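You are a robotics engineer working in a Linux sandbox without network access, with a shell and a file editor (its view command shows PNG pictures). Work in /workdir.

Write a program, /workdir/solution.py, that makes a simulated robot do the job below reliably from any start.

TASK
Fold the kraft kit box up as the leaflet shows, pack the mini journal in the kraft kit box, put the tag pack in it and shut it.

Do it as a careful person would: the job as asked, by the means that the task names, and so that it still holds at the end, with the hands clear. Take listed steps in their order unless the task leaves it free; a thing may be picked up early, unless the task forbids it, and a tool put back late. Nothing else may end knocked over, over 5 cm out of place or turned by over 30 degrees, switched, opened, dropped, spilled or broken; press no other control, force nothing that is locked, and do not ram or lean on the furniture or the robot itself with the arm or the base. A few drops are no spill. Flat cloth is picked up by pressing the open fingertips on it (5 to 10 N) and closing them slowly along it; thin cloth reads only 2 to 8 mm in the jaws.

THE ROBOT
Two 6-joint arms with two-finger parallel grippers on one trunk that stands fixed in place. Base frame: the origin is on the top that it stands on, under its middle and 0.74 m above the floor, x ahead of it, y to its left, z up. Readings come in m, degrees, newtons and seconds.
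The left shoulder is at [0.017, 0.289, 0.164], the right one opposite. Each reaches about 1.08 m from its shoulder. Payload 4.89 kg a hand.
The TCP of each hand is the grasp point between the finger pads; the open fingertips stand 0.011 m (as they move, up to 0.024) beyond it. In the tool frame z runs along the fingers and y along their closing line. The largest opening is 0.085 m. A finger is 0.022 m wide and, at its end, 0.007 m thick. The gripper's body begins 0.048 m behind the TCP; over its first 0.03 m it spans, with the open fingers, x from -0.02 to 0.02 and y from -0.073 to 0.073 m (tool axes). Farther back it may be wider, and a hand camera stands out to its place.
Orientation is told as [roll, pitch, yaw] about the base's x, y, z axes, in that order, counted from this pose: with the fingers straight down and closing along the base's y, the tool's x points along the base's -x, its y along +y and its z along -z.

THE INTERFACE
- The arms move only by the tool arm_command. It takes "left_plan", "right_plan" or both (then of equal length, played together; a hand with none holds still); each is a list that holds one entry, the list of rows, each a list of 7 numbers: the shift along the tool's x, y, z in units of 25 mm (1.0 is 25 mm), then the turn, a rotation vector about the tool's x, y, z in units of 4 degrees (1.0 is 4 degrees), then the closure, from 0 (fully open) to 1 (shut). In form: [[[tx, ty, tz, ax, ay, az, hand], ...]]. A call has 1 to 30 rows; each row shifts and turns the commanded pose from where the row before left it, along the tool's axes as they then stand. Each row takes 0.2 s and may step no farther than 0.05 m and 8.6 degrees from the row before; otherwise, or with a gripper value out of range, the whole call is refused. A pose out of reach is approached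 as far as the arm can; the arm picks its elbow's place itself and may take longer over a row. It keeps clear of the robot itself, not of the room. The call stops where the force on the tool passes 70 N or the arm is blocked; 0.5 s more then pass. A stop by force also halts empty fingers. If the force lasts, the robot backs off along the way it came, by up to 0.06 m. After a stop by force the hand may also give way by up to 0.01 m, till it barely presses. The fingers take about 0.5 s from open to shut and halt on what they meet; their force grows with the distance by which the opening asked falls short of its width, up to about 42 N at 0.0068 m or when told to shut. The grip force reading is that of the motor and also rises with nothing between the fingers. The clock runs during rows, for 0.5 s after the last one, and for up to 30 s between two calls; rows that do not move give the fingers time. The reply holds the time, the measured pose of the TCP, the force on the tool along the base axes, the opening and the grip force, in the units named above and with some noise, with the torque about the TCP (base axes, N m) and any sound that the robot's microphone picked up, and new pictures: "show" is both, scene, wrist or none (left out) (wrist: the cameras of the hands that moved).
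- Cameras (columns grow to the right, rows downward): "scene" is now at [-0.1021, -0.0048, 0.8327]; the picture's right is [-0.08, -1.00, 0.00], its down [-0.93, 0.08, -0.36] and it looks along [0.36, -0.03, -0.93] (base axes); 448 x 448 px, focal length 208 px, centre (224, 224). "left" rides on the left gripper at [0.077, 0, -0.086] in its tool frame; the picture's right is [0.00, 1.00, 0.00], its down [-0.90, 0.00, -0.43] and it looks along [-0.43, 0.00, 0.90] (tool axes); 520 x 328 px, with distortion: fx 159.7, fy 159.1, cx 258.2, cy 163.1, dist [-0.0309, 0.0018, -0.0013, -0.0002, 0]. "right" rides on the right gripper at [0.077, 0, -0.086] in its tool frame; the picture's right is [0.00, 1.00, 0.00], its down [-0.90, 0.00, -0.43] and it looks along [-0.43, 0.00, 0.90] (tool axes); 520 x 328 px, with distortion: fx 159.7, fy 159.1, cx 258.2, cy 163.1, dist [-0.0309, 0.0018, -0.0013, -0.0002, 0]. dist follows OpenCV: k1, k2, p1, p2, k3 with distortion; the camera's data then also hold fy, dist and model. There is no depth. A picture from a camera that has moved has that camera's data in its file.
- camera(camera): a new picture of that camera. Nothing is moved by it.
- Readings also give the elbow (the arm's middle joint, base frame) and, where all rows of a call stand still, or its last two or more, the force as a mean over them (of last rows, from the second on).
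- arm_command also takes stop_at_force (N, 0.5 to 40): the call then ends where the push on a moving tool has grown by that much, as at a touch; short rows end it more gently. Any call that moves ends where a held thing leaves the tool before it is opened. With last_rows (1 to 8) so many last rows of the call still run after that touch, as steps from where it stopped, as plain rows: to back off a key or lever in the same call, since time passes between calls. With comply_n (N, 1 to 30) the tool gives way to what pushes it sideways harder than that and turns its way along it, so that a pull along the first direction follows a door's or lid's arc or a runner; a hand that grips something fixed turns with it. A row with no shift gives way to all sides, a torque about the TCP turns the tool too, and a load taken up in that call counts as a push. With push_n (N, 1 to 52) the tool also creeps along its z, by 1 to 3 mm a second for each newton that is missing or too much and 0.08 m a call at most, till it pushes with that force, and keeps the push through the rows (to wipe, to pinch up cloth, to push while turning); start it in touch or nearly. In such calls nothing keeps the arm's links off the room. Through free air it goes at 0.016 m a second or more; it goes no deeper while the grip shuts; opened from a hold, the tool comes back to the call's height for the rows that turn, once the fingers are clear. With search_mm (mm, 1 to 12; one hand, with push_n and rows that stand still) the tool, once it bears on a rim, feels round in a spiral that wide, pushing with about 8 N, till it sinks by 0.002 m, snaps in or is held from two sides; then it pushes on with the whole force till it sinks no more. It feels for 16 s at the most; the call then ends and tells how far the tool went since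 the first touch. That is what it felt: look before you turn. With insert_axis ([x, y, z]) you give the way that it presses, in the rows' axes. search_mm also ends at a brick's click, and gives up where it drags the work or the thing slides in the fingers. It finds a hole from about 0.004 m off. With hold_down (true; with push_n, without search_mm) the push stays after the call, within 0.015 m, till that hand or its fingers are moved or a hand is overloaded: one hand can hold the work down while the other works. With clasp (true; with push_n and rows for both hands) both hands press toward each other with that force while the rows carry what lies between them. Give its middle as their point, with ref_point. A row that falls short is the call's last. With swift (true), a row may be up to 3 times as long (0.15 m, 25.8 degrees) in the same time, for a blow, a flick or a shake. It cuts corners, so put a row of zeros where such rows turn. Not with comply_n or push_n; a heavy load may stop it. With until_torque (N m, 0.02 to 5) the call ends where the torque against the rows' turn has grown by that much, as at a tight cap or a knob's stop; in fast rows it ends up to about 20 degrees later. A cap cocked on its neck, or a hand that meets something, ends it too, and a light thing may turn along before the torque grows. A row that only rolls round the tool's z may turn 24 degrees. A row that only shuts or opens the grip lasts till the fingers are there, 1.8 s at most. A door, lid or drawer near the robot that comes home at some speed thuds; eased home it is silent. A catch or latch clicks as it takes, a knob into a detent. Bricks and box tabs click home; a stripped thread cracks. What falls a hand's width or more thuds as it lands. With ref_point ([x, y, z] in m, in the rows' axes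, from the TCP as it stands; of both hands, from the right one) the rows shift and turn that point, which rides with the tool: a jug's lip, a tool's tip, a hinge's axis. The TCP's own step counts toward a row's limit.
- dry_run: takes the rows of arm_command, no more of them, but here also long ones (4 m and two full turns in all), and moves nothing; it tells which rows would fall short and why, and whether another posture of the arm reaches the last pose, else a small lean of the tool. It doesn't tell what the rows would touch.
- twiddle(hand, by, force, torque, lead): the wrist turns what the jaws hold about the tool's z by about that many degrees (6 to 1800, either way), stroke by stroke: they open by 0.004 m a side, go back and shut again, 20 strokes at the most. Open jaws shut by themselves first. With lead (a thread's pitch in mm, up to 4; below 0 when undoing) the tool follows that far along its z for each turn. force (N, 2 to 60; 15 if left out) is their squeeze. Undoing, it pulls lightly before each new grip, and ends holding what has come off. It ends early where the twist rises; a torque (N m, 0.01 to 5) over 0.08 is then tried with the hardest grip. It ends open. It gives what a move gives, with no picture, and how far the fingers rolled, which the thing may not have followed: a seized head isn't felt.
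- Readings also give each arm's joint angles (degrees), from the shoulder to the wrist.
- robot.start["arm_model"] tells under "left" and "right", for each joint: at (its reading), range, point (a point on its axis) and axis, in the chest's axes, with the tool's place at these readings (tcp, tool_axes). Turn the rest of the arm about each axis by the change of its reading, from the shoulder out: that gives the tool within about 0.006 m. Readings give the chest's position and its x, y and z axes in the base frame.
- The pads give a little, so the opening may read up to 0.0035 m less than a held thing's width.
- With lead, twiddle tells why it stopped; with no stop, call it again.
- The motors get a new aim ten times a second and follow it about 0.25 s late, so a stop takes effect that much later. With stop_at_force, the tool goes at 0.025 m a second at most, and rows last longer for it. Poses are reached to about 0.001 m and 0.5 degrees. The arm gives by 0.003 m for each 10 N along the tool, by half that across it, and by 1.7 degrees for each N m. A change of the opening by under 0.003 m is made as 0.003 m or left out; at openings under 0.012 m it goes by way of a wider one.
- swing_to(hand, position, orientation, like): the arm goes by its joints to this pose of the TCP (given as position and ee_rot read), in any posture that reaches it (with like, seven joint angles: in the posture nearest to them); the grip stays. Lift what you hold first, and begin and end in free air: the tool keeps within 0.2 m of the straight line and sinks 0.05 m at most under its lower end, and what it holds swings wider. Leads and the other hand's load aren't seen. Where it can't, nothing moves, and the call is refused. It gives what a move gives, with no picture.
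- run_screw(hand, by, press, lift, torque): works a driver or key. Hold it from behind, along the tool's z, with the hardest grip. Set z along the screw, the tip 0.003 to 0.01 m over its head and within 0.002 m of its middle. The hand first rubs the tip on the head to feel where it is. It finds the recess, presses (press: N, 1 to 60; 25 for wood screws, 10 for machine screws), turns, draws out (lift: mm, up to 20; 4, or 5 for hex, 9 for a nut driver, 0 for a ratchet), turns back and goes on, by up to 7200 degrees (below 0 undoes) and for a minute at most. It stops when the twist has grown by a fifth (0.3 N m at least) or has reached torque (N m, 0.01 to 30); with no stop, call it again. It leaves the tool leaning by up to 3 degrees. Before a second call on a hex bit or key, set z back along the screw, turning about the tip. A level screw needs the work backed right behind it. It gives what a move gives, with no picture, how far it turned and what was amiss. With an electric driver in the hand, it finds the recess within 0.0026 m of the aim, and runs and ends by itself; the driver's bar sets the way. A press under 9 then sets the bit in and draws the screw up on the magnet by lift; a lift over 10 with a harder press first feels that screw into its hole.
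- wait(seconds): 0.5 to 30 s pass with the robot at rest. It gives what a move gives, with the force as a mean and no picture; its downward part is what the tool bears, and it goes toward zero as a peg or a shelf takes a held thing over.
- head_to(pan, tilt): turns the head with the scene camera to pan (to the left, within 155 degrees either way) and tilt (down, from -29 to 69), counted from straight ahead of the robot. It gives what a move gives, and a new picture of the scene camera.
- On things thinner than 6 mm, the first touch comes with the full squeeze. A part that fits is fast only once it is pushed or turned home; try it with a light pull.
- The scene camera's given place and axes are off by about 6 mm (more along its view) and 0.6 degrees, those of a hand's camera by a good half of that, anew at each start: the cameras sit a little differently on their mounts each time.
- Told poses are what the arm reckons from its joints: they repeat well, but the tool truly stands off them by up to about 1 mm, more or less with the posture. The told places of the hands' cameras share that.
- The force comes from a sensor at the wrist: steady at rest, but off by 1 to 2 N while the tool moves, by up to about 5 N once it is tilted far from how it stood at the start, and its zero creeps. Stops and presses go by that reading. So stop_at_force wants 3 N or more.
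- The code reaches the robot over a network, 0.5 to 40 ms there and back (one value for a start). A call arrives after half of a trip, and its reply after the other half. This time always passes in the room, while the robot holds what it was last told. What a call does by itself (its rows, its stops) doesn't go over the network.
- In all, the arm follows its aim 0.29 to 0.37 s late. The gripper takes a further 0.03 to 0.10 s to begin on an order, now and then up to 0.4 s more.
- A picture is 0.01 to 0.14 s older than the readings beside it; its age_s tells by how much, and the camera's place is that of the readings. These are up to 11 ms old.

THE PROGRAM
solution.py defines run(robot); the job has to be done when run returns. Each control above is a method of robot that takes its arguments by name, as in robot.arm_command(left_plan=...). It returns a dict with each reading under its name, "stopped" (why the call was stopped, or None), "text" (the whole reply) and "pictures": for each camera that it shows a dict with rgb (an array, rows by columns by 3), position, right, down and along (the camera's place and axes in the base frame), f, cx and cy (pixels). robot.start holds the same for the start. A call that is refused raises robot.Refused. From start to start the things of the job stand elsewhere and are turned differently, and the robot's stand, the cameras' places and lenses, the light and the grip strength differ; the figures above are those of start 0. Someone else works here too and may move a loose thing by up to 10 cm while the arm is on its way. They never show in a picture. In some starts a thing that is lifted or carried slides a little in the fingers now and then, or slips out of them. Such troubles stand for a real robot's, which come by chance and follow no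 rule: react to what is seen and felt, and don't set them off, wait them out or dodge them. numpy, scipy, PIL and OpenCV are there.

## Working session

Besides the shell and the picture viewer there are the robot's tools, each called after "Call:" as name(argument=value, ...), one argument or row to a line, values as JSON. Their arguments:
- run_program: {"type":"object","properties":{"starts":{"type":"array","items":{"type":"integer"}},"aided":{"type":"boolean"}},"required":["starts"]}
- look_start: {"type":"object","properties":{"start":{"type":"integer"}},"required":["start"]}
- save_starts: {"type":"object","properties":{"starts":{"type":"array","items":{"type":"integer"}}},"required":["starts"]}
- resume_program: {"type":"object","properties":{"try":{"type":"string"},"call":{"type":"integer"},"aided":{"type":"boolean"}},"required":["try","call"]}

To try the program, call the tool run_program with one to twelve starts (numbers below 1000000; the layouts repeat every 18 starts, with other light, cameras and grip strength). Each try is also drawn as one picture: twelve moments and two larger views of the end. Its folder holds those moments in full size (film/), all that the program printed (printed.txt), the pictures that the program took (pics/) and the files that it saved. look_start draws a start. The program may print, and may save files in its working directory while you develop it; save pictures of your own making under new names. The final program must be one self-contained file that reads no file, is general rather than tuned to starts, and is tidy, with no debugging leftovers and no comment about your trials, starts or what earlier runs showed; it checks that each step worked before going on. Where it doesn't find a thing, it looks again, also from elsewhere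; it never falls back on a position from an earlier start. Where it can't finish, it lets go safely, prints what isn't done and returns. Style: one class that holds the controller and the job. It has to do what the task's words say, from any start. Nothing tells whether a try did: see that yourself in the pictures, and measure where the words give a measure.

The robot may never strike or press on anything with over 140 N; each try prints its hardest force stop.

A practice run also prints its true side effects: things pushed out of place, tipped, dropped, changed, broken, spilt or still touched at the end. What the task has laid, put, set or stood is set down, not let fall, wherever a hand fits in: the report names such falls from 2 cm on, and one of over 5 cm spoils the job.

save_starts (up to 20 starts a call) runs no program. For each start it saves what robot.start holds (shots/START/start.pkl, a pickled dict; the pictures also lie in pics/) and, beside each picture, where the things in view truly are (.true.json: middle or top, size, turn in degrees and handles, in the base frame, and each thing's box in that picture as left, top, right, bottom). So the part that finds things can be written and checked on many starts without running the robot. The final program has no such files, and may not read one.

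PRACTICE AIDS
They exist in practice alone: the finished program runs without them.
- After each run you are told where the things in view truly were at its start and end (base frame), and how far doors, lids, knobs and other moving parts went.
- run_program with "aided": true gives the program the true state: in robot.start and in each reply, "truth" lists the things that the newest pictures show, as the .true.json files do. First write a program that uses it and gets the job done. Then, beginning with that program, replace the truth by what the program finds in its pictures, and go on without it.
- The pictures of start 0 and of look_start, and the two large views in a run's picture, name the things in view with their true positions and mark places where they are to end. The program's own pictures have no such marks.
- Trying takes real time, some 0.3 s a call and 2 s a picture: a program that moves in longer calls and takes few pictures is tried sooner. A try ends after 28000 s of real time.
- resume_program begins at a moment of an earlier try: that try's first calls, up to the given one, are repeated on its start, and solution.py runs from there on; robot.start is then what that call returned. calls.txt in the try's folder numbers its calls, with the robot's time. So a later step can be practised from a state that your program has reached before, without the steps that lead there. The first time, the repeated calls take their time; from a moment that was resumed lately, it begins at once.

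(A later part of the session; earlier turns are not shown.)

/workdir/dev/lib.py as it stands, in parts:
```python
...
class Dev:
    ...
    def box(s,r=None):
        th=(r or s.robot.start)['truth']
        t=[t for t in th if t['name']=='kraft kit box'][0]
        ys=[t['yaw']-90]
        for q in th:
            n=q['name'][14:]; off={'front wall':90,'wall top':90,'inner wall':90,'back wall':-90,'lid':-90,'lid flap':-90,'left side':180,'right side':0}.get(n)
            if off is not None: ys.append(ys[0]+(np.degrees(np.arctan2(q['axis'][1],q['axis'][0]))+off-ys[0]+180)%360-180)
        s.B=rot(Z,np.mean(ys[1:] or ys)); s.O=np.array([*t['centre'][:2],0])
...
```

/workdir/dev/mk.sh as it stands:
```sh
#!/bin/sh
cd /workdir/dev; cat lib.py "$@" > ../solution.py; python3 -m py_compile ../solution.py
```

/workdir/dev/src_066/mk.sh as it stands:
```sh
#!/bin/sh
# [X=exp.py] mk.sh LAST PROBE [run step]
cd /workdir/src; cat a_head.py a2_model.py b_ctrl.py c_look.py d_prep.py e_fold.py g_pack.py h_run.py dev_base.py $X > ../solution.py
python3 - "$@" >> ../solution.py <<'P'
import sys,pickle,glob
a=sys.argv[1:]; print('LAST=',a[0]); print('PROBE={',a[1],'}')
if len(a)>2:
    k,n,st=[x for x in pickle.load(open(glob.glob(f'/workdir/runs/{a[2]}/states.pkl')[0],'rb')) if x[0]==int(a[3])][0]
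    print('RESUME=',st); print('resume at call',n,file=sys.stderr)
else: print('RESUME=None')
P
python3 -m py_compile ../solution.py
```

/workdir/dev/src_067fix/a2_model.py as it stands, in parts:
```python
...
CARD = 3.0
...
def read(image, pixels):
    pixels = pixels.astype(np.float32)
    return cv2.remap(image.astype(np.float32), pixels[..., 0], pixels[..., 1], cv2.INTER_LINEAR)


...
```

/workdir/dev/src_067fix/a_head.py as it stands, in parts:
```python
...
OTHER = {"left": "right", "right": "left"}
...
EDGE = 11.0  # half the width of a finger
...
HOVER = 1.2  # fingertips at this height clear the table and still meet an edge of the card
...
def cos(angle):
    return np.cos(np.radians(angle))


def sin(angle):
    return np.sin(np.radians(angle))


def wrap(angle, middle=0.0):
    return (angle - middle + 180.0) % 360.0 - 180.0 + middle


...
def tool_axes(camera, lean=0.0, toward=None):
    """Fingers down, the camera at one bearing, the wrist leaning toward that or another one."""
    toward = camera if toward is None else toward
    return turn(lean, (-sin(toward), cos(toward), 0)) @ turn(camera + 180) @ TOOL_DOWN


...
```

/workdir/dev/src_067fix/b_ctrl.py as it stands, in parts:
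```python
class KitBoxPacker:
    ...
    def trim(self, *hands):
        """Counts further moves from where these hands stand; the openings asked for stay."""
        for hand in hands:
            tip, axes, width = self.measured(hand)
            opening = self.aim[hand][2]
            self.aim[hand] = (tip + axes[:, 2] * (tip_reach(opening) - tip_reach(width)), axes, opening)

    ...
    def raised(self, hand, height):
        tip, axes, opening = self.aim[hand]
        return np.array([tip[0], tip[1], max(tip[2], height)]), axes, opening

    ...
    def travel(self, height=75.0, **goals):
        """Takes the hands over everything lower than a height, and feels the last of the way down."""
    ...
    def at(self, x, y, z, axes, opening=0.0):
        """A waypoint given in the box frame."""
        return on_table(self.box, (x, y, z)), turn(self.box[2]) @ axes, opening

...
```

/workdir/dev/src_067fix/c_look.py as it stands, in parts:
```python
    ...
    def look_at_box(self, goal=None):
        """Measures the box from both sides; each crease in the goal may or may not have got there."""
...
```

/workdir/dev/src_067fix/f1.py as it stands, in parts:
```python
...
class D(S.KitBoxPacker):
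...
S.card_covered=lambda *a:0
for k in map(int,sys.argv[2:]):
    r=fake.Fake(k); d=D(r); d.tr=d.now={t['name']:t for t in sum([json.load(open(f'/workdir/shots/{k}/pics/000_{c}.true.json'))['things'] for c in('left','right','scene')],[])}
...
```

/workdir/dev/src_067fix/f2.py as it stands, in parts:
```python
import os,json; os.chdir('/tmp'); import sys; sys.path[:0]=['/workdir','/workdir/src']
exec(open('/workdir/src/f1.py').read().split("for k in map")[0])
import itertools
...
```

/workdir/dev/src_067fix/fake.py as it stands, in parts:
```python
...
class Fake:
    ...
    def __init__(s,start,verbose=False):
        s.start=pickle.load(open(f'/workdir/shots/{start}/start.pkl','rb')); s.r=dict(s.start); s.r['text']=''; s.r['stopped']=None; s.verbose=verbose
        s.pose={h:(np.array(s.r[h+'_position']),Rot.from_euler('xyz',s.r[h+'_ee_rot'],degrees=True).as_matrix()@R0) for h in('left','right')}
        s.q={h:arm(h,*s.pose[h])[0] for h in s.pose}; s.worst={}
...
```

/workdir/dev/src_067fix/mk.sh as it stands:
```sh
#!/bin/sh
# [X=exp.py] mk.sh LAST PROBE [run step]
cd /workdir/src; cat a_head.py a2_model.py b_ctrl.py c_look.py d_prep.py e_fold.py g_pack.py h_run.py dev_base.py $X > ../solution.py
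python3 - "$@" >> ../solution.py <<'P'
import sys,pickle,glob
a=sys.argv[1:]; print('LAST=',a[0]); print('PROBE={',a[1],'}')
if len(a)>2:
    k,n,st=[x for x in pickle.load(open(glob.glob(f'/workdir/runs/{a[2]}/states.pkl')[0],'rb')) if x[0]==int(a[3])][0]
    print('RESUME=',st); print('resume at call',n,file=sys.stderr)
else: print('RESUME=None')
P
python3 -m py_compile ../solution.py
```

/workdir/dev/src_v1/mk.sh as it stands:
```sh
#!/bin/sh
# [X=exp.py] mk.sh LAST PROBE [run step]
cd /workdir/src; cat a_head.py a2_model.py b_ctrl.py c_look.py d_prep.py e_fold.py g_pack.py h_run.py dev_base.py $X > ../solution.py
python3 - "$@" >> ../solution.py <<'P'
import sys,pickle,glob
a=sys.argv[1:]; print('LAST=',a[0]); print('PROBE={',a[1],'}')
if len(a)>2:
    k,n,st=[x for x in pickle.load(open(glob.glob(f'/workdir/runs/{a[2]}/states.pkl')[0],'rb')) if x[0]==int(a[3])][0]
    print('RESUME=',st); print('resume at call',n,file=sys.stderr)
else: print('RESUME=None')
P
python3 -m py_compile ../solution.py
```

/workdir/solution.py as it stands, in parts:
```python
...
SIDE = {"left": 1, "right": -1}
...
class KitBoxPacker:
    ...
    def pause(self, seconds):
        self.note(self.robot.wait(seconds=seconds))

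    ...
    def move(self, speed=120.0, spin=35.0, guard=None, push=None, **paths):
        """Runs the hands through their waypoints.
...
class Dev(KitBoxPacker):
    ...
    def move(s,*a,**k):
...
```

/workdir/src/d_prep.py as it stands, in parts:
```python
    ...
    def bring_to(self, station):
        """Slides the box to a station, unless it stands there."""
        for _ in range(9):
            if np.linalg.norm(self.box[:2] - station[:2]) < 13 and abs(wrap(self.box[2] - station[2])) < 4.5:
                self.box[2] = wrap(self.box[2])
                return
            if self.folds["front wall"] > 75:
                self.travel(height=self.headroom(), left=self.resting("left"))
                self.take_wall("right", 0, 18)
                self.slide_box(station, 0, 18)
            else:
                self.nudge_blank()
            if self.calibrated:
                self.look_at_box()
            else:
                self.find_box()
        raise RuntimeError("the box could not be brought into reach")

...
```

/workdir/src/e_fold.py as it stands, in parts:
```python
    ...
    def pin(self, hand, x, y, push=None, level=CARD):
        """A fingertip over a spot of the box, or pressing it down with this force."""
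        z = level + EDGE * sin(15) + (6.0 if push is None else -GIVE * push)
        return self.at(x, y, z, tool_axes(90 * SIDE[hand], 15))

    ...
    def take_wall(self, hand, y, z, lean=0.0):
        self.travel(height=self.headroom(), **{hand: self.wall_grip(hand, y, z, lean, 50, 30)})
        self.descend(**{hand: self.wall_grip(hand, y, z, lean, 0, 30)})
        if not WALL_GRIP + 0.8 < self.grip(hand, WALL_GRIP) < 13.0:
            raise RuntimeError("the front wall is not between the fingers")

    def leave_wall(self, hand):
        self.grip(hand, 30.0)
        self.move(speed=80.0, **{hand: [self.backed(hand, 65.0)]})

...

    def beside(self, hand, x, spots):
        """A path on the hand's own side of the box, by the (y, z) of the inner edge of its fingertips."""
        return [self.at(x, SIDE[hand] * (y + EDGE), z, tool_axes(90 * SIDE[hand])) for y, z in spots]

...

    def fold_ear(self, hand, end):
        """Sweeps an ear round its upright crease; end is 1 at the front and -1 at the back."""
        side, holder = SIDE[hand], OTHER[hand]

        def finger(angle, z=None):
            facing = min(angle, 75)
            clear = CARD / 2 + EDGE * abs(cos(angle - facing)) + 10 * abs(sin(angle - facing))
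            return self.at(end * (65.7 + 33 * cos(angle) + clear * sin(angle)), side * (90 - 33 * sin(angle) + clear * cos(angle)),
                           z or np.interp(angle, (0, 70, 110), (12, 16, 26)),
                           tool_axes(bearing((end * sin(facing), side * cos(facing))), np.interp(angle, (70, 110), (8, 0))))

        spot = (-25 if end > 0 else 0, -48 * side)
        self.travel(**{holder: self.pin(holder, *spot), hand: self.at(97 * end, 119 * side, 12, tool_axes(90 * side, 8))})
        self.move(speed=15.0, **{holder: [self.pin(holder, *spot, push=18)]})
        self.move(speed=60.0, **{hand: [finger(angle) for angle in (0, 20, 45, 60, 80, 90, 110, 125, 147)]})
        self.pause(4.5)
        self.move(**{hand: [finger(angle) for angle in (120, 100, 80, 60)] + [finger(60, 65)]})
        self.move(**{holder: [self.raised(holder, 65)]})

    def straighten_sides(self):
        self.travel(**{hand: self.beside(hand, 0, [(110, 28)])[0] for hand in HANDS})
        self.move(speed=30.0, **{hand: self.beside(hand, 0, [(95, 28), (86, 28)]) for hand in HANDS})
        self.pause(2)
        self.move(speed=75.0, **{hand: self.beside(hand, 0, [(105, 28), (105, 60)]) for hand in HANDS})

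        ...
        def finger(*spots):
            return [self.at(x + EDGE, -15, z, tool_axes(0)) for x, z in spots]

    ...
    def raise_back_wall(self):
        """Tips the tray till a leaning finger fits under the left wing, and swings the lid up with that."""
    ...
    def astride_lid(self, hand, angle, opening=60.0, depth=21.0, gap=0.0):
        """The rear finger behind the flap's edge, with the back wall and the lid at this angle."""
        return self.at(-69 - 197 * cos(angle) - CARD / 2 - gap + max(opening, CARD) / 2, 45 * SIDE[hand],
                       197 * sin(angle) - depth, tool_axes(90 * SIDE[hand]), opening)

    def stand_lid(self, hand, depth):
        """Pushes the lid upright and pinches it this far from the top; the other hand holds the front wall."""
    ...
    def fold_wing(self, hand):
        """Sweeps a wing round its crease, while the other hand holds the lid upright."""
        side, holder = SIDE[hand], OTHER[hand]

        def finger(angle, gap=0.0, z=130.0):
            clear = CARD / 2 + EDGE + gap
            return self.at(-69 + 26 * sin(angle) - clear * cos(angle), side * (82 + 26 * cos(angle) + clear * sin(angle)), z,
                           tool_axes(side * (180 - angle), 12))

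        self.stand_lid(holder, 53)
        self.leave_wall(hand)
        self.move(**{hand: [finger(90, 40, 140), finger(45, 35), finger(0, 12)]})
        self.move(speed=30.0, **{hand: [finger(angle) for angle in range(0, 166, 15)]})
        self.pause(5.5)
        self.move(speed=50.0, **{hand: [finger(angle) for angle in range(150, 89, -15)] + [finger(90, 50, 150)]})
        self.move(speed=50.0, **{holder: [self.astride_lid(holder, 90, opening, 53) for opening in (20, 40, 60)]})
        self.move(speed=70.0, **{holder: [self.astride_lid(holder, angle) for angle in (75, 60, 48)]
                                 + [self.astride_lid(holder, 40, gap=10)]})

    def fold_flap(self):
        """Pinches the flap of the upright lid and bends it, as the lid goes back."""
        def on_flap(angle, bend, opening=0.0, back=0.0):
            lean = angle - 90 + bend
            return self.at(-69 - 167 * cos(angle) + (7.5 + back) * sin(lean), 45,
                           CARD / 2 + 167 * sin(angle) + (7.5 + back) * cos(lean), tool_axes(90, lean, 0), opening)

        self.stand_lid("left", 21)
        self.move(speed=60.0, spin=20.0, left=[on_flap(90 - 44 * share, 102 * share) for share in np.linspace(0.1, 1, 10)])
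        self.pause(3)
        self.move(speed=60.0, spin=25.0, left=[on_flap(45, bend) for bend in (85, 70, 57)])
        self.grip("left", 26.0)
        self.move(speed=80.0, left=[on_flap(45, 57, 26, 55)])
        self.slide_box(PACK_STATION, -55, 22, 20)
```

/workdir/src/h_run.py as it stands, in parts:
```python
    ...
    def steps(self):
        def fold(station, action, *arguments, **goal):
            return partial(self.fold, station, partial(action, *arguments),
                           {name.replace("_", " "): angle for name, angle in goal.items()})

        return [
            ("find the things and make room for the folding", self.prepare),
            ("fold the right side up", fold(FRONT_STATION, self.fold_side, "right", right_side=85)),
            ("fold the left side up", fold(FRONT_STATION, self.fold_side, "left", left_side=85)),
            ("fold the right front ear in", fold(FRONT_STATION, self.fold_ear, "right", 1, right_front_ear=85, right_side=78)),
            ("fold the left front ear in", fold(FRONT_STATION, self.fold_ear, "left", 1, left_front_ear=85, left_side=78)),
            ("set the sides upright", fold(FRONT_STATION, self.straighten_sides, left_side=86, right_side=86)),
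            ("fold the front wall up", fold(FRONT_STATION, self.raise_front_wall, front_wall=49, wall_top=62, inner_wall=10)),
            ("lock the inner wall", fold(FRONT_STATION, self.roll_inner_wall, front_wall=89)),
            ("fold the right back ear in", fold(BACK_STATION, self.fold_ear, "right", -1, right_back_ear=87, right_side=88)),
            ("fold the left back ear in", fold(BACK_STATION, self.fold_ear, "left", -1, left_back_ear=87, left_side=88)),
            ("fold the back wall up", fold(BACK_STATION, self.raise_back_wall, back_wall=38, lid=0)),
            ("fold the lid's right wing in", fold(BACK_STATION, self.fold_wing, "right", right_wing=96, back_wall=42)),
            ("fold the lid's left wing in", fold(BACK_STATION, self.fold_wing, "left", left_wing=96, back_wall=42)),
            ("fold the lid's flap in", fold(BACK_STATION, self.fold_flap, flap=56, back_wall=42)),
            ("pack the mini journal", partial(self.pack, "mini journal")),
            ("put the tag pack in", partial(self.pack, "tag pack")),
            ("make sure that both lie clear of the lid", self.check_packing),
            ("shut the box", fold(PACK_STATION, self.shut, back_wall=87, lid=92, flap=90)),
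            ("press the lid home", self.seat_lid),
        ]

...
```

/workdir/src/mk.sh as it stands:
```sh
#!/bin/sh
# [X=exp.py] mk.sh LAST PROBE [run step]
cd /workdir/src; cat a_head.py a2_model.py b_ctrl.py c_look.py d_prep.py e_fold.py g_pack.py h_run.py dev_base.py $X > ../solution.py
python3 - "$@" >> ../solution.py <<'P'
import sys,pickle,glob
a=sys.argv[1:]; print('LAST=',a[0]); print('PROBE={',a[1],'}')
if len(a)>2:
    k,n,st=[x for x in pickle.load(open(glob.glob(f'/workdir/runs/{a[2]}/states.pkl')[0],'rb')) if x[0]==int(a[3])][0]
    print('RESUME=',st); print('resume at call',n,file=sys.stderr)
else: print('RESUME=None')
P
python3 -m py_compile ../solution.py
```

```bash
cd /workdir/src; python3 - <<'E'
def sub(f,a,b):
    s=open(f).read(); assert s.count(a)==1,(f,a,s.count(a)); open(f,'w').write(s.replace(a,b))
sub('e_fold.py','''tool_axes(side * (180 - angle), 12))''','''tool_axes(side * (180 - angle), 12 * abs(cos(angle))))''')
sub('e_fold.py','[finger(90, 40, 140), finger(45, 35), finger(0, 12)]','[finger(90, 45, 140), finger(45, 25), finger(0, 12)]')
sub('e_fold.py','[finger(90, 50, 150)]','[finger(90, 45, 140)]')
E
sh mk.sh 13 "" 062_start100 10
cat > f3.py <<'E'
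import os,json,pickle,itertools; os.chdir('/tmp'); import sys; sys.path[:0]=['/workdir','/workdir/src']
import fake, solution as S, numpy as np
src=open('/workdir/src/f1.py').read(); exec(src[src.index('class D'):src.index('for k in map')])
st=pickle.loads(S.RESUME)[1]
def trial(station,acts):
    r=fake.Fake(0); d=D(r); d.calibrated=True; d.box=np.array(station,float); d.folds=dict(st['folds']); d.look_at_box(); r.worst={}
    out={}
    for n in acts:
        r.worst={}
        if n=='ears': 
            for h in S.HANDS: d.fold_ear(h,-1); d.look_at_box()
        elif n=='raise': d.raise_back_wall(); d.folds['back wall']=36; d.look_at_box()
        elif n=='flap': d.folds['back wall']=41; d.fold_flap()
        else: d.folds['back wall']=36; d.fold_wing(n); d.look_at_box()
        w={}
        for v in r.worst.values():
            for k,x in v.items(): w[k]=min(w.get(k,(999,'')),x)
        lim=dict(roll=12,foot=8,elbow=3,mast=25,arms=15,q6=15)
        out[n]=' '.join(f'{k}{v:.0f}{i}' for k,(v,i) in w.items() if v<lim[k])
    return out
for s in eval(sys.argv[1]): print(s,{k:v for k,v in trial(s,sys.argv[2:]).items() if v})
E
python3 f3.py "[(310,-70,-32),(310,-40,-32),(310,-40,-20),(310,-20,-20),(310,-20,-10),(310,0,0),(320,-50,-15),(320,-70,-15),(300,0,-20),(300,20,-10),(320,-30,0)]" ears raise right left flap
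```

```text
(310, -70, -32) {'left': 'mast3rw1', 'flap': 'foot6r'}
(310, -40, -32) {'left': 'mast-17rw1', 'flap': 'foot6r'}
(310, -40, -20) {'raise': 'foot-37l elbow2l', 'left': 'mast7rw2', 'flap': 'foot6r'}
(310, -20, -20) {'raise': 'foot-44l elbow2l', 'left': 'mast-4rw1', 'flap': 'foot6r'}
(310, -20, -10) {'raise': 'foot-98l elbow-5l', 'left': 'mast11rw3', 'flap': 'foot6r'}
(310, 0, 0) {'raise': 'foot-145l elbow-8l', 'right': 'mast22lw3', 'left': 'mast22rw3', 'flap': 'foot6r'}
(320, -50, -15) {'raise': 'foot-51l elbow-0l', 'left': 'mast24rw3', 'flap': 'foot6r'}
(320, -70, -15) {'ears': 'foot-5r', 'raise': 'foot-40l elbow0l', 'right': 'foot-5r', 'flap': 'foot6r'}
(300, 0, -20) {'raise': 'foot-60l elbow1l', 'left': 'mast-23rw1', 'flap': 'foot6r'}
(300, 20, -10) {'raise': 'roll11l foot-123l elbow-1l', 'left': 'mast-10rw2', 'flap': 'foot6r'}
(320, -30, 0) {'raise': 'foot-117l elbow-11l', 'right': 'mast20lw2', 'flap': 'foot6r mast24lw1'}resume at call 193
```

```bash
cd /workdir/src; python3 f3.py "[(310,-80,-32),(310,-90,-32),(315,-80,-28),(320,-80,-28),(320,-90,-32),(315,-90,-28),(310,-100,-36)]" ears raise right left flap;  sh mk.sh 11 "'raise_back_wall':'BLW','stand_lid':'BLWP','fold_wing':'BLWP','fold_flap':'BLWP'" 062_start100 10; echo "ONCE=True" >> ../solution.py
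```

```text
(310, -80, -32) {'right': 'foot7r', 'left': 'mast10rw1', 'flap': 'foot6r'}
(310, -90, -32) {'ears': 'foot1r', 'raise': 'foot3r', 'right': 'foot-0r', 'left': 'mast18rw1', 'flap': 'foot6r'}
(315, -80, -28) {'ears': 'foot4r', 'right': 'foot6r', 'left': 'mast21rw2', 'flap': 'foot6r'}
(320, -80, -28) {'ears': 'foot6r', 'right': 'foot7r', 'left': 'mast23rw1', 'flap': 'foot6r'}
(320, -90, -32) {'ears': 'foot5r', 'right': 'foot6r', 'left': 'mast21rw1', 'flap': 'foot6r'}
(315, -90, -28) {'ears': 'foot-6r', 'right': 'foot-4r', 'left': 'mast24rw2', 'flap': 'foot6r'}
(310, -100, -36) {'ears': 'foot1r', 'raise': 'foot-11r', 'right': 'foot-12r', 'left': 'mast16rw1', 'flap': 'foot-6r'}resume at call 193
```

Call:
resume_program(
  try="062_start100",
  call=193,
  aided=true,
)

```text
start 100: the program ran to its end; ended at 585 s after 75 calls; force stops 0; side effects: none; picture: runs/068_start100/film.png
truly, at the start (base frame, m): kraft kit box middle [0.211, -0.062, 0.002], turned 70.0 degrees; mini journal middle [0.134, -0.233, 0.009], turned 125.0 degrees; kraft kit box inside top [0.209, -0.061, 0.003], turned 70.0 degrees; tag pack middle [0.138, 0.195, 0.008], turned -136.0 degrees; kraft kit box right front ear middle [0.331, 0.008, 0.002], turned to 0.0 degrees (shut 90.0, open 0.0); kraft kit box inner wall middle [0.337, -0.107, 0.002], turned to 0.0 degrees (shut 90.0, open 0.0); kraft kit box wall top middle [0.316, -0.099, 0.002], turned to -0.0 degrees (shut 90.0, open 0.0); kraft kit box front wall middle [0.294, -0.092, 0.002], turned to -0.0 degrees (shut 90.0, open 0.0); kraft kit box right side middle [0.247, 0.038, 0.002], turned to 0.0 degrees (shut 90.0, open 0.0)
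truly, at the end (base frame, m): kraft kit box middle [0.396, -0.159, 0.002], turned 44.0 degrees; mini journal middle [0.3, -0.277, 0.009], turned 88.0 degrees; kraft kit box inside top [0.394, -0.157, 0.003], turned 44.0 degrees; tag pack middle [0.293, 0.273, 0.008], turned -97.0 degrees; kraft kit box lid flap middle [0.26, -0.018, 0.133], turned to 0.2 degrees (shut 90.0, open 0.0); kraft kit box left lid wing middle [0.246, -0.12, 0.088], turned to 94.0 degrees (shut 90.0, open 0.0); kraft kit box lid middle [0.298, -0.057, 0.076], turned to 0.7 degrees (shut 90.0, open 0.0); kraft kit box right lid wing middle [0.366, 0.011, 0.078], turned to 1.4 degrees (shut 90.0, open 0.0); kraft kit box left back ear middle [0.303, -0.155, 0.021], turned to 87.0 degrees (shut 90.0, open 0.0); kraft kit box back wall middle [0.338, -0.099, 0.016], turned to 45.6 degrees (shut 90.0, open 0.0); kraft kit box right back ear middle [0.396, -0.066, 0.021], turned to 88.6 degrees (shut 90.0, open 0.0); kraft kit box wall top middle [0.442, -0.206, 0.041], turned to 89.8 degrees (shut 90.0, open 0.0); kraft kit box left side middle [0.333, -0.219, 0.021], turned to 89.2 degrees (shut 90.0, open 0.0); kraft kit box right side middle [0.458, -0.098, 0.021], turned to 89.6 degrees (shut 90.0, open 0.0); kraft kit box inner wall middle [0.439, -0.203, 0.021], turned to 89.2 degrees (shut 90.0, open 0.0)
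truly, parts that move: kraft kit box right front ear turns from 90 (shut) to 0 (open) degrees: 0 at the start, -52.3 to 145.4 on the way, 89.5 at the end; kraft kit box inner wall turns from 90 (shut) to 0 (open) degrees: 0 at the start, 0 to 108.3 on the way, 89.2 at the end; kraft kit box wall top turns from 90 (shut) to 0 (open) degrees: -0 at the start, -0.1 to 98.6 on the way, 89.8 at the end; kraft kit box front wall turns from 90 (shut) to 0 (open) degrees: -0 at the start, -0 to 90.7 on the way, 89.2 at the end; kraft kit box right side turns from 90 (shut) to 0 (open) degrees: 0 at the start, 0 to 152.5 on the way, 89.6 at the end; kraft kit box left front ear turns from 90 (shut) to 0 (open) degrees: 0 at the start, -46.3 to 147.1 on the way, 89.5 at the end; kraft kit box left side turns from 90 (shut) to 0 (open) degrees: 0 at the start, 0 to 150.8 on the way, 89.2 at the end; kraft kit box right back ear turns from 90 (shut) to 0 (open) degrees: 0 at the start, -52.3 to 153.1 on the way, 88.6 at the end
```

```bash
cd /workdir/runs/068_start100; cut -c1-230 moves.txt
```

```text
## [10] call 0 fold the back wall up
take_wall.travel 414s |R [64.8 -72.2 68.5] w29.9
take_wall.descend 417s |R [66.2 -55.1 21.4] w29.9
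take_wall.grip 419s |R [66.4 -54.9 21.6] w9.5
raise_back_wall.travel 422s |L [-167.0 141.0 54.7]
raise_back_wall.descend 423s |L [-166.6 140.3 34.9]
raise_back_wall 426s |R [76.4 -54.7 21.6] e[1.5 0.3 -0.6] F[-2 -1 -1] w9.5 -> B-0 L0 W+-0 W-0 err[-8.2 0.5 -0.1]
raise_back_wall 428s |L [-167.0 100.0 34.7] -> B-0 L0 W+-0 W-0 err[-8.2 0.5 -0.1]
raise_back_wall 432s |R [66.4 -54.7 22.7] e[0.9 0.3 0.7] F[-1 -1 2] w10.9 -> B12 L7 W+3 W-0 err[1.3 0.5 -0.6]
raise_back_wall 435s |L [-67.5 100.2 81.5] F[-2 0 0] -> B91 L7 W+5 W-0 err[-2.1 -1.7 1.4]
raise_back_wall 445s |L [-166.6 150.3 34.9] -> B45 L1 W+2 W-0 err[-1.0 0.3 0.0]
leave_wall.grip 446s |R [66.9 -55.3 21.7] e[1.4 -0.3 -0.3] F[-2 -1 -0] w29.9
leave_wall 448s |R [66.7 -77.6 82.6] e[1.2 -0.3 -0.4] F[-1 -1 -1] w29.9
look_at_box.travel 452s |L [0.7 105.5 169.5] |R [1.3 -105.4 169.4] e[1.3 -0.4 -0.6]
##  look 0.67 B45 L-0 moved [-1 0 0] err[-1.5 -0.0 0.1] S+90 S-89 E+90 E-90 F89 T91 I88 e+89 e-87 B44
## [11] call 27 fold the lid's right wing in
take_wall.travel 456s |R [66.9 -72.4 69.2] e[1.4 -0.3 0.2] F[-2 -1 0] w29.9
take_wall.descend 459s |R [65.4 -55.3 20.9] F[-2 -1 -0] w29.9
take_wall.grip 461s |R [65.4 -55.1 20.4] e[-0.1 -0.1 -1.6] F[-2 -1 -0] w9.5
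stand_lid.travel 464s |L [-199.0 45.1 118.6] w60.9
stand_lid 468s |L [-39.9 45.9 143.3] e[0.6 0.9 -0.7] F[-1 -1 1] w60.9 -> B86 L6 W+1 W-0 P1 err[0.7 0.2 0.1]
stand_lid 470s |L [-68.4 45.3 142.7] e[0.6 0.3 -1.3] F[-2 -0 1] w2.7 -> B89 L1 W+1 W-0 P-1 err[0.7 0.2 0.1]
leave_wall.grip 472s |R [65.6 -55.5 20.9] F[-2 -1 -1] w29.6
leave_wall 474s |R [65.6 -77.4 82.0] w29.6
fold_wing 478s |R [-93.3 -108.3 129.2] -> B84 L5 W+1 W-0 P-0 err[-5.1 0.1 0.1]
fold_wing 487s |R [-48.8 -61.2 129.1] e[1.4 -1.1 -0.9] F[1 -4 1] -> B81 L8 W+1 W-159 P0 err[-5.1 0.1 0.9]
fold_wing 498s |R [-43.0 -139.7 139.1] -> B81 L8 W+1 W-94 P0 err[-6.5 0.4 0.1]
fold_wing 499s |L [-39.3 45.7 143.2] e[1.2 0.7 -0.8] w59.8 -> B48 L1 W+1 W-94 P0 err[-121.2 31.5 13.9]
fold_wing 503s |L [-200.7 45.1 105.3] w59.5 -> B46 L1 W+1 W-94 P0 err[-121.2 31.5 13.9]
look_at_box.travel 506s |L [0.6 105.9 169.7] |R [0.7 -105.4 169.3]
overviews.travel 514s |L [-173.9 148.9 279.5] F[-1 -0 1] |R [-15.4 -106.6 279.2] F[-1 -0 1]
overviews.travel 550s |L [-181.4 274.1 259.8] |R [93.7 -168.3 259.2]
overviews.travel 584s |L [-76.1 162.0 329.7] |R [39.6 -25.0 328.7] e[0.3 -0.2 -1.3]
##  look W-0 B45 moved [0 0 0] err[-121.2 31.5 13.9] W-94
## FAIL RuntimeError('the box is not to be seen')
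```

View /workdir/runs/068_start100/film.png

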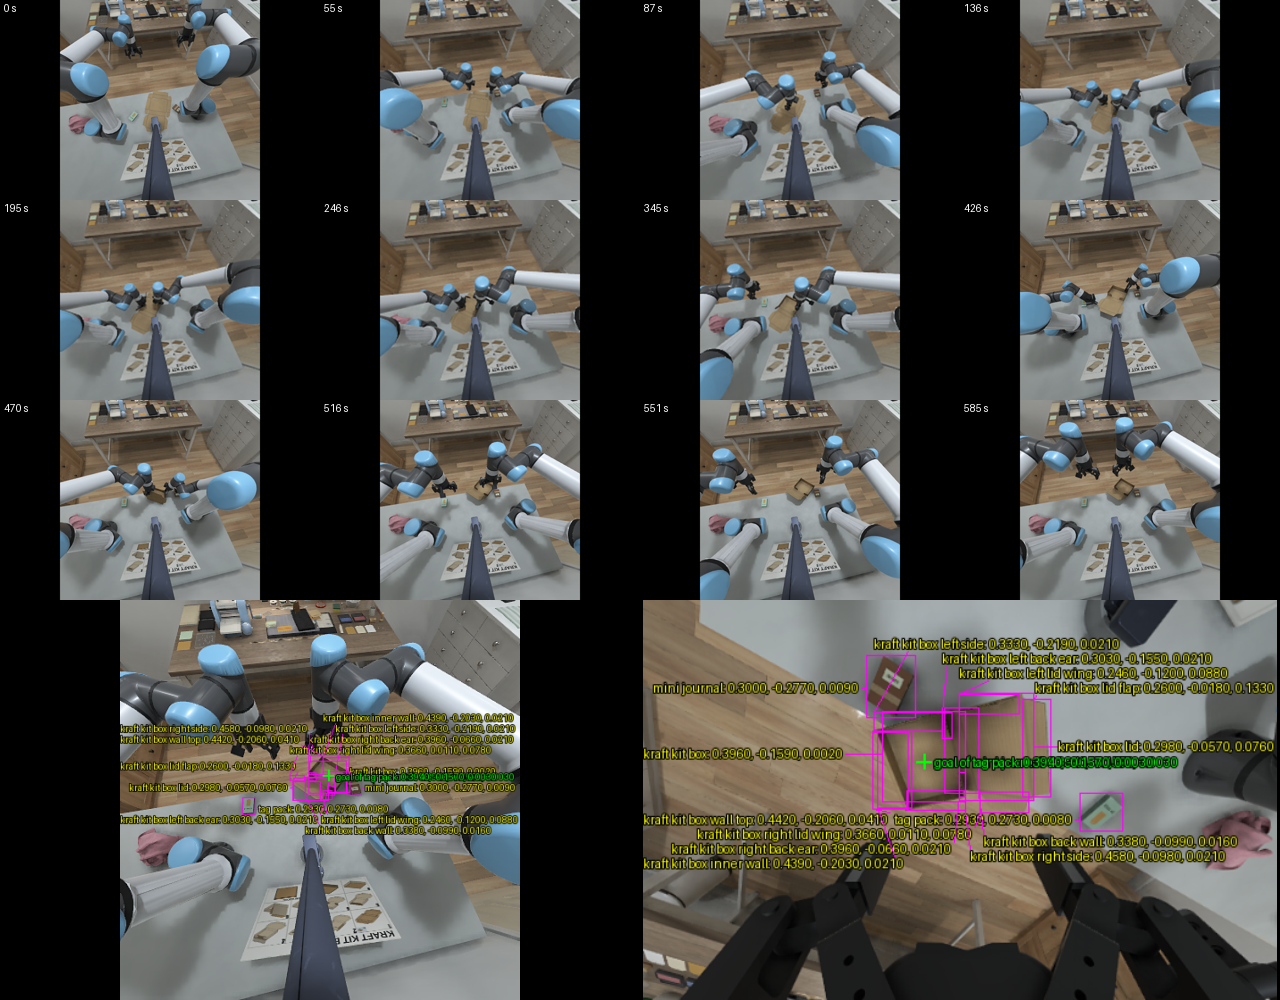

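```bash
cd /workdir/src; python3 - <<'E'
s=open('e_fold.py').read()
i=s.index('        self.stand_lid(holder, 53)'); j=s.index('    def fold_flap')
s=s[:i]+'''        self.stand_lid(holder, 53)
        try:
            self.leave_wall(hand)
            self.move(**{hand: [finger(90, 45, 140), finger(45, 25), finger(0, 12)]})
            self.move(speed=30.0, **{hand: [finger(angle) for angle in range(0, 169, 14)]})
            self.pause(5.5)
            self.move(speed=50.0, **{hand: [finger(angle) for angle in range(150, 89, -15)] + [finger(90, 45, 140)]})
        finally:  # the lid's spring would push a free tray across the table
            self.take_wall(hand, -55 * SIDE[holder], 22, 20)
            self.move(speed=50.0, **{holder: [self.astride_lid(holder, 90, opening, 53) for opening in (20, 40, 60)]})
            self.move(speed=70.0, **{holder: [self.astride_lid(holder, angle) for angle in (75, 60, 48)]
                                     + [self.astride_lid(holder, 45, gap=12)]})
            self.leave_wall(hand)

'''+s[j:]
open('e_fold.py','w').write(s)
s=open('h_run.py').read()
s=s.replace('back_wall=38, lid=0','back_wall=45').replace('back_wall=42','back_wall=45')
open('h_run.py','w').write(s)
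E
sh mk.sh 18 "'stand_lid':'BLWP','fold_wing':'BLWP','fold_flap':'BLWP'" 068_start100 11; echo "ONCE=True" >> ../solution.py
```

```text
resume at call 27
```

Call:
resume_program(
  try="068_start100",
  call=220,
  aided=true,
)

```text
start 100: the program ran to its end; ended at 693 s after 141 calls; force stops 0; side effects: none; picture: runs/069_start100/film.png
truly, at the start (base frame, m): kraft kit box middle [0.211, -0.062, 0.002], turned 70.0 degrees; mini journal middle [0.134, -0.233, 0.009], turned 125.0 degrees; kraft kit box inside top [0.209, -0.061, 0.003], turned 70.0 degrees; tag pack middle [0.138, 0.195, 0.008], turned -136.0 degrees; kraft kit box right front ear middle [0.331, 0.008, 0.002], turned to 0.0 degrees (shut 90.0, open 0.0); kraft kit box inner wall middle [0.337, -0.107, 0.002], turned to 0.0 degrees (shut 90.0, open 0.0); kraft kit box wall top middle [0.316, -0.099, 0.002], turned to -0.0 degrees (shut 90.0, open 0.0); kraft kit box front wall middle [0.294, -0.092, 0.002], turned to -0.0 degrees (shut 90.0, open 0.0); kraft kit box right side middle [0.247, 0.038, 0.002], turned to 0.0 degrees (shut 90.0, open 0.0)
truly, at the end (base frame, m): kraft kit box middle [0.285, -0.056, 0.002], turned 58.0 degrees; mini journal middle [0.262, -0.08, 0.012], turned 58.0 degrees; kraft kit box inside top [0.283, -0.055, 0.003], turned 58.0 degrees; tag pack middle [0.292, 0.273, 0.008], turned -97.0 degrees; kraft kit box right lid wing middle [0.216, 0.084, 0.087], turned to 93.0 degrees (shut 90.0, open 0.0); kraft kit box left side middle [0.238, -0.129, 0.021], turned to 89.1 degrees (shut 90.0, open 0.0); kraft kit box wall top middle [0.341, -0.091, 0.041], turned to 87.9 degrees (shut 90.0, open 0.0); kraft kit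 box right back ear middle [0.263, 0.034, 0.021], turned to 88.7 degrees (shut 90.0, open 0.0); kraft kit box front wall middle [0.343, -0.093, 0.021], turned to 89.2 degrees (shut 90.0, open 0.0); kraft kit box inner wall middle [0.337, -0.089, 0.022], turned to 91.1 degrees (shut 90.0, open 0.0); kraft kit box right side middle [0.331, 0.018, 0.021], turned to 89.5 degrees (shut 90.0, open 0.0); kraft kit box lid middle [0.165, 0.02, 0.075], turned to 0.5 degrees (shut 90.0, open 0.0); kraft kit box left back ear middle [0.194, -0.075, 0.021], turned to 87.0 degrees (shut 90.0, open 0.0); kraft kit box lid flap middle [0.13, 0.042, 0.136], turned to 56.2 degrees (shut 90.0, open 0.0); kraft kit box back wall middle [0.214, -0.011, 0.015], turned to 45.1 degrees (shut 90.0, open 0.0); kraft kit box left lid wing middle [0.129, -0.053, 0.087], turned to 94.8 degrees (shut 90.0, open 0.0)
truly, parts that move: kraft kit box right front ear turns from 90 (shut) to 0 (open) degrees: 0 at the start, 0 to 0 on the way, 0 at the end; kraft kit box inner wall turns from 90 (shut) to 0 (open) degrees: 0 at the start, 0 to 92.2 on the way, 91.1 at the end; kraft kit box wall top turns from 90 (shut) to 0 (open) degrees: -0 at the start, -0 to 91.6 on the way, 87.9 at the end; kraft kit box front wall turns from 90 (shut) to 0 (open) degrees: -0 at the start, -0 to 90.6 on the way, 89.2 at the end; kraft kit box right side turns from 90 (shut) to 0 (open) degrees: 0 at the start, 0 to 89.7 on the way, 89.5 at the end; kraft kit box left side turns from 90 (shut) to 0 (open) degrees: 89.2 at the start, 89.1 to 89.2 on the way, 89.1 at the end; kraft kit box left back ear turns from 90 (shut) to 0 (open) degrees: 87 at the start, 86.9 to 89.9 on the way, 87 at the end; kraft kit box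 right back ear turns from 90 (shut) to 0 (open) degrees: 88.8 at the start, 88.7 to 89.9 on the way, 88.7 at the end
```

```bash
cd /workdir/runs/069_start100; grep -v "travel\|descend\|\.grip\|leave_wall\|carry_in" moves.txt | cut -c1-200
```

```text
## [11] call 0 fold the lid's right wing in
stand_lid 466s |L [-39.8 45.3 143.3] F[-1 -1 1] w60.9 -> B86 L6 W+1 W-0 P1 err[-0.7 0.5 0.1]
stand_lid 468s |L [-68.0 45.6 142.8] e[1.0 0.6 -1.2] F[-2 0 1] w2.7 -> B89 L2 W+1 W-0 P-1 err[-0.7 0.5 0.1]
fold_wing 477s |R [-93.2 -108.4 128.7] e[0.3 -0.4 -1.3] -> B84 L5 W+1 W-0 P-0 err[-5.7 0.9 0.1]
fold_wing 486s |R [-49.7 -60.5 129.1] e[1.7 -1.4 -0.9] F[2 -3 0] -> B82 L8 W+1 W-161 P0 err[-5.1 0.1 0.9]
fold_wing 497s |R [-42.6 -139.9 138.6] e[0.4 -0.4 -1.4] -> B82 L8 W+1 W-95 P0 err[-6.5 0.4 0.1]
fold_wing 505s |L [-39.5 45.4 143.4] e[1.0 0.4 -0.6] F[-1 -1 1] w60.5 -> B86 L6 W+1 W-95 P0 err[-0.7 0.5 0.1]
fold_wing 508s |L [-191.2 44.9 118.0] w60.5 -> B45 L1 W+1 W-95 P0 err[-0.7 0.5 0.1]
##  look 0.70 W-101 B47 moved [-1 1 0] err[-1.9 0.7 0.1] S+90 S-89 F89 T89 I90 e+89 e-87 B45 W-95
## [12] call 38 fold the lid's left wing in
stand_lid 531s |R [-40.9 -44.5 143.9] F[-2 -0 2] w60.9 -> B86 L7 W+1 W-95 P1 err[-0.5 0.3 -0.3]
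stand_lid 533s |R [-68.7 -44.0 142.0] e[0.3 1.0 -2.0] F[-2 -1 1] w3.1 -> B88 L2 W+1 W-95 P-1 err[-0.5 0.3 -0.3]
fold_wing 541s |L [-93.7 108.0 129.7] -> B84 L5 W+1 W-95 P-0 err[-4.6 1.3 0.1]
fold_wing 550s |L [-49.6 60.5 130.4] e[1.8 1.3 0.4] F[3 0 -1] -> B81 L8 W+158 W-95 P0 err[-3.6 -0.4 -0.6]
fold_wing 561s |L [-42.4 140.2 140.1] -> B82 L7 W+93 W-95 P0 err[-5.5 0.8 0.1]
fold_wing 570s |R [-40.6 -44.3 143.2] F[-2 -1 1] w60.5 -> B86 L6 W+93 W-95 P0 err[1.2 1.4 -0.3]
fold_wing 573s |R [-191.8 -43.4 116.6] e[0.0 1.6 -1.7] w59.8 -> B46 L1 W+93 W-95 P0 err[1.2 1.4 0.1]
##  look 0.72 W+95 B47 moved [-3 0 0] err[-1.2 0.3 0.3] E-90 W+93
## [13] call 76 fold the lid's flap in
stand_lid 596s |L [-41.1 44.9 175.4] w59.8 -> B85 L6 W+93 W-95 P0 err[0.2 -0.0 0.3]
stand_lid 598s |L [-69.6 45.0 175.2] w2.7 -> B85 L6 W+93 W-95 P-1 err[0.2 -0.0 0.3]
fold_flap 603s |L [-179.5 44.9 125.6] F[0 -1 3] w2.7 -> B44 L3 W+93 W-95 P100 err[0.2 -0.0 0.3]
fold_flap 609s |L [-185.5 44.3 126.3] w2.7 -> B45 L1 W+93 W-95 P56 err[1.0 0.5 0.3]
fold_flap 612s |L [-173.7 44.8 180.3] w25.8 -> B45 L1 W+93 W-95 P56 err[-0.3 0.8 0.3]
slide_box 614s |R [65.5 -55.0 21.5] w9.5
##  look 0.80 P56 B46 moved [-2 0 -0] err[-2.2 0.3 -0.3] P56
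## [14] call 104 pack the mini journal
##  look 0.79 moved [0 -0 -0] err[-1.8 0.4 -0.3] 
##   mini journal [300 -276 -2] err [-0 1 0]
##   inbox@48 [0 -33 0] 0.72 true[-3 -33 58 0]
##  look 0.80 moved [-0 0 -0] err[-2.0 0.5 -0.3] 
##   inbox@3 [-6 -34 0] 0.70 true[-5 -33 12 0]
##   inbox@16 [-4 -33 12] 0.55 true[-5 -33 12 0]
## [15] call 128 put the tag pack in
##  look 0.79 moved [0 -0 0] err[-1.8 0.6 -0.3] 
##   tag pack [293 272 -7] err [0 -1 0]
## FAIL RuntimeError('stopped in row 4 (left hand): the held thing left the tool; the commanded pose is now the measured one')
```

```bash
cd /workdir/src; python3 - <<'E'
def sub(f,a,b,n=1):
    s=open(f).read(); assert s.count(a)==n,(f,a,s.count(a)); open(f,'w').write(s.replace(a,b))
sub('e_fold.py','''        return self.at(-69 - 197 * cos(angle) - CARD / 2 - gap + max(opening, CARD) / 2, 45 * SIDE[hand],
                       197 * sin(angle) - depth, tool_axes(90 * SIDE[hand]), opening)''','''        lean = 15 * cos(angle)  # keeps the wrist off the mast
        return self.at(-69 - 197 * cos(angle) - CARD / 2 - gap + max(opening, CARD) / 2, 45 * SIDE[hand],
                       197 * sin(angle) - depth - opening / 2 * sin(lean), tool_axes(90 * SIDE[hand], lean, 0), opening)''')
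sub('e_fold.py','finger(90, 45, 140)','finger(90, 30, 140)',2)
sub('e_fold.py','for angle in range(0, 169, 14)','for angle in np.linspace(0, 172, 13)')
E
sh mk.sh 18 "" 062_start100 10; sed -i "s/d.folds\['back wall'\]=36/d.folds['back wall']=44/g" f3.py;  python3 f3.py "[(310,-70,-32),(297,-70,-32),(310,-57,-32),(310,-83,-32),(301,-61,-36),(301,-79,-28),(301,-61,-28),(301,-79,-36)]" ears raise right left flap
```

```text
(310, -70, -32) {'flap': 'foot6r'}
(297, -70, -32) {'raise': 'foot5r', 'right': 'foot5r', 'flap': 'foot6r'}
(310, -57, -32) {'left': 'roll11l', 'flap': 'foot6r'}
(310, -83, -32) {'ears': 'foot8r', 'raise': 'foot7r', 'right': 'foot7r', 'flap': 'foot6r'}
(301, -61, -36) {'raise': 'foot7r', 'right': 'foot7r', 'left': 'roll8l arms11w1/w3', 'flap': 'foot6r'}
(301, -79, -28) {'ears': 'foot-0r', 'right': 'foot3r', 'flap': 'foot6r'}
(301, -61, -28) {'flap': 'foot6r'}
(301, -79, -36) {'raise': 'foot-5r', 'right': 'foot-5r', 'left': 'roll10l arms14w1/w3', 'flap': 'foot-0r'}resume at call 193
```

```bash
cd /workdir/src; python3 - <<'E'
def sub(f,a,b,n=1):
    s=open(f).read(); assert s.count(a)==n,(f,a,s.count(a)); open(f,'w').write(s.replace(a,b))
sub('d_prep.py','''        for _ in range(9):
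            if np.linalg.norm(self.box[:2] - station[:2]) < 13 and abs(wrap(self.box[2] - station[2])) < 4.5:
                self.box[2] = wrap(self.box[2])
                return
            if self.folds["front wall"] > 75:
''','''        has_wall = self.folds["front wall"] > 75
        shift, twist = (7.0, 2.5) if has_wall else (13.0, 4.5)
        for _ in range(9):
            if np.linalg.norm(self.box[:2] - station[:2]) < shift and abs(wrap(self.box[2] - station[2])) < twist:
                self.box[2] = wrap(self.box[2])
                return
            if has_wall:
''')
s=open('e_fold.py').read()
i=s.index('    def beside('); j=s.index('    def fold_ear(')
s=s[:i]+'''    def beside(self, hand, *spots):
        """A path on the hand's own side of the box, by the (y, z) of the inner edge of its fingertips."""
        return [self.at(0, SIDE[hand] * (y + EDGE), z, tool_axes(90 * SIDE[hand])) for y, z in spots]

    def fold_side(self, hand):
        """Presses on a flat side's edge, takes it up and bends it over; the other hand holds the base down."""
        beside, holder, spot = partial(self.beside, hand), OTHER[hand], (0, -44 * SIDE[hand])
        self.travel(**{holder: self.pin(holder, *spot), hand: beside((134.5, 5))[0]})
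        self.move(speed=15.0, **{holder: [self.pin(holder, *spot, push=42)]})
        self.trim(hand)
        self.move(speed=12.0, **{hand: beside((134.5, HOVER), (127.5, HOVER), (126.5, -0.3), (121, -0.3), (120.5, 4), (118.5, 10))})
        self.move(speed=27.0, **{hand: beside((115.5, 18), (110, 25), (100, 26), (88, 25), (66, 22), (57, 15))})
        self.pause(5.5)
        self.move(speed=50.0, **{hand: beside((88, 28), (100, 30), (105, 60))})
        self.move(speed=60.0, **{holder: [self.raised(holder, 65)]})

'''+s[j:]
s=s.replace('self.beside(hand, 0, [(110, 28)])[0]','self.beside(hand, (110, 28))[0]').replace('self.beside(hand, 0, [(95, 28), (86, 28)])','self.beside(hand, (95, 28), (86, 28))').replace('self.beside(hand, 0, [(105, 28), (105, 60)])','self.beside(hand, (105, 28), (105, 60))')
open('e_fold.py','w').write(s)
E
grep -n "beside(" e_fold.py | wc -l; sh mk.sh 18 ""; python3 f1.py 13 0 13
```

```text
8
0
   nudge [210.  20. -35.]
   park.drag foot=3(r)
   look_at_box foot=6(r)
   slide_box.leave_wall foot=6(r)
  t=525
13
   nudge [170. -14. 236.]
   nudge [210.  20. 325.]
   look_at_box foot=6(r)
   slide_box.leave_wall foot=6(r)
  t=567
```

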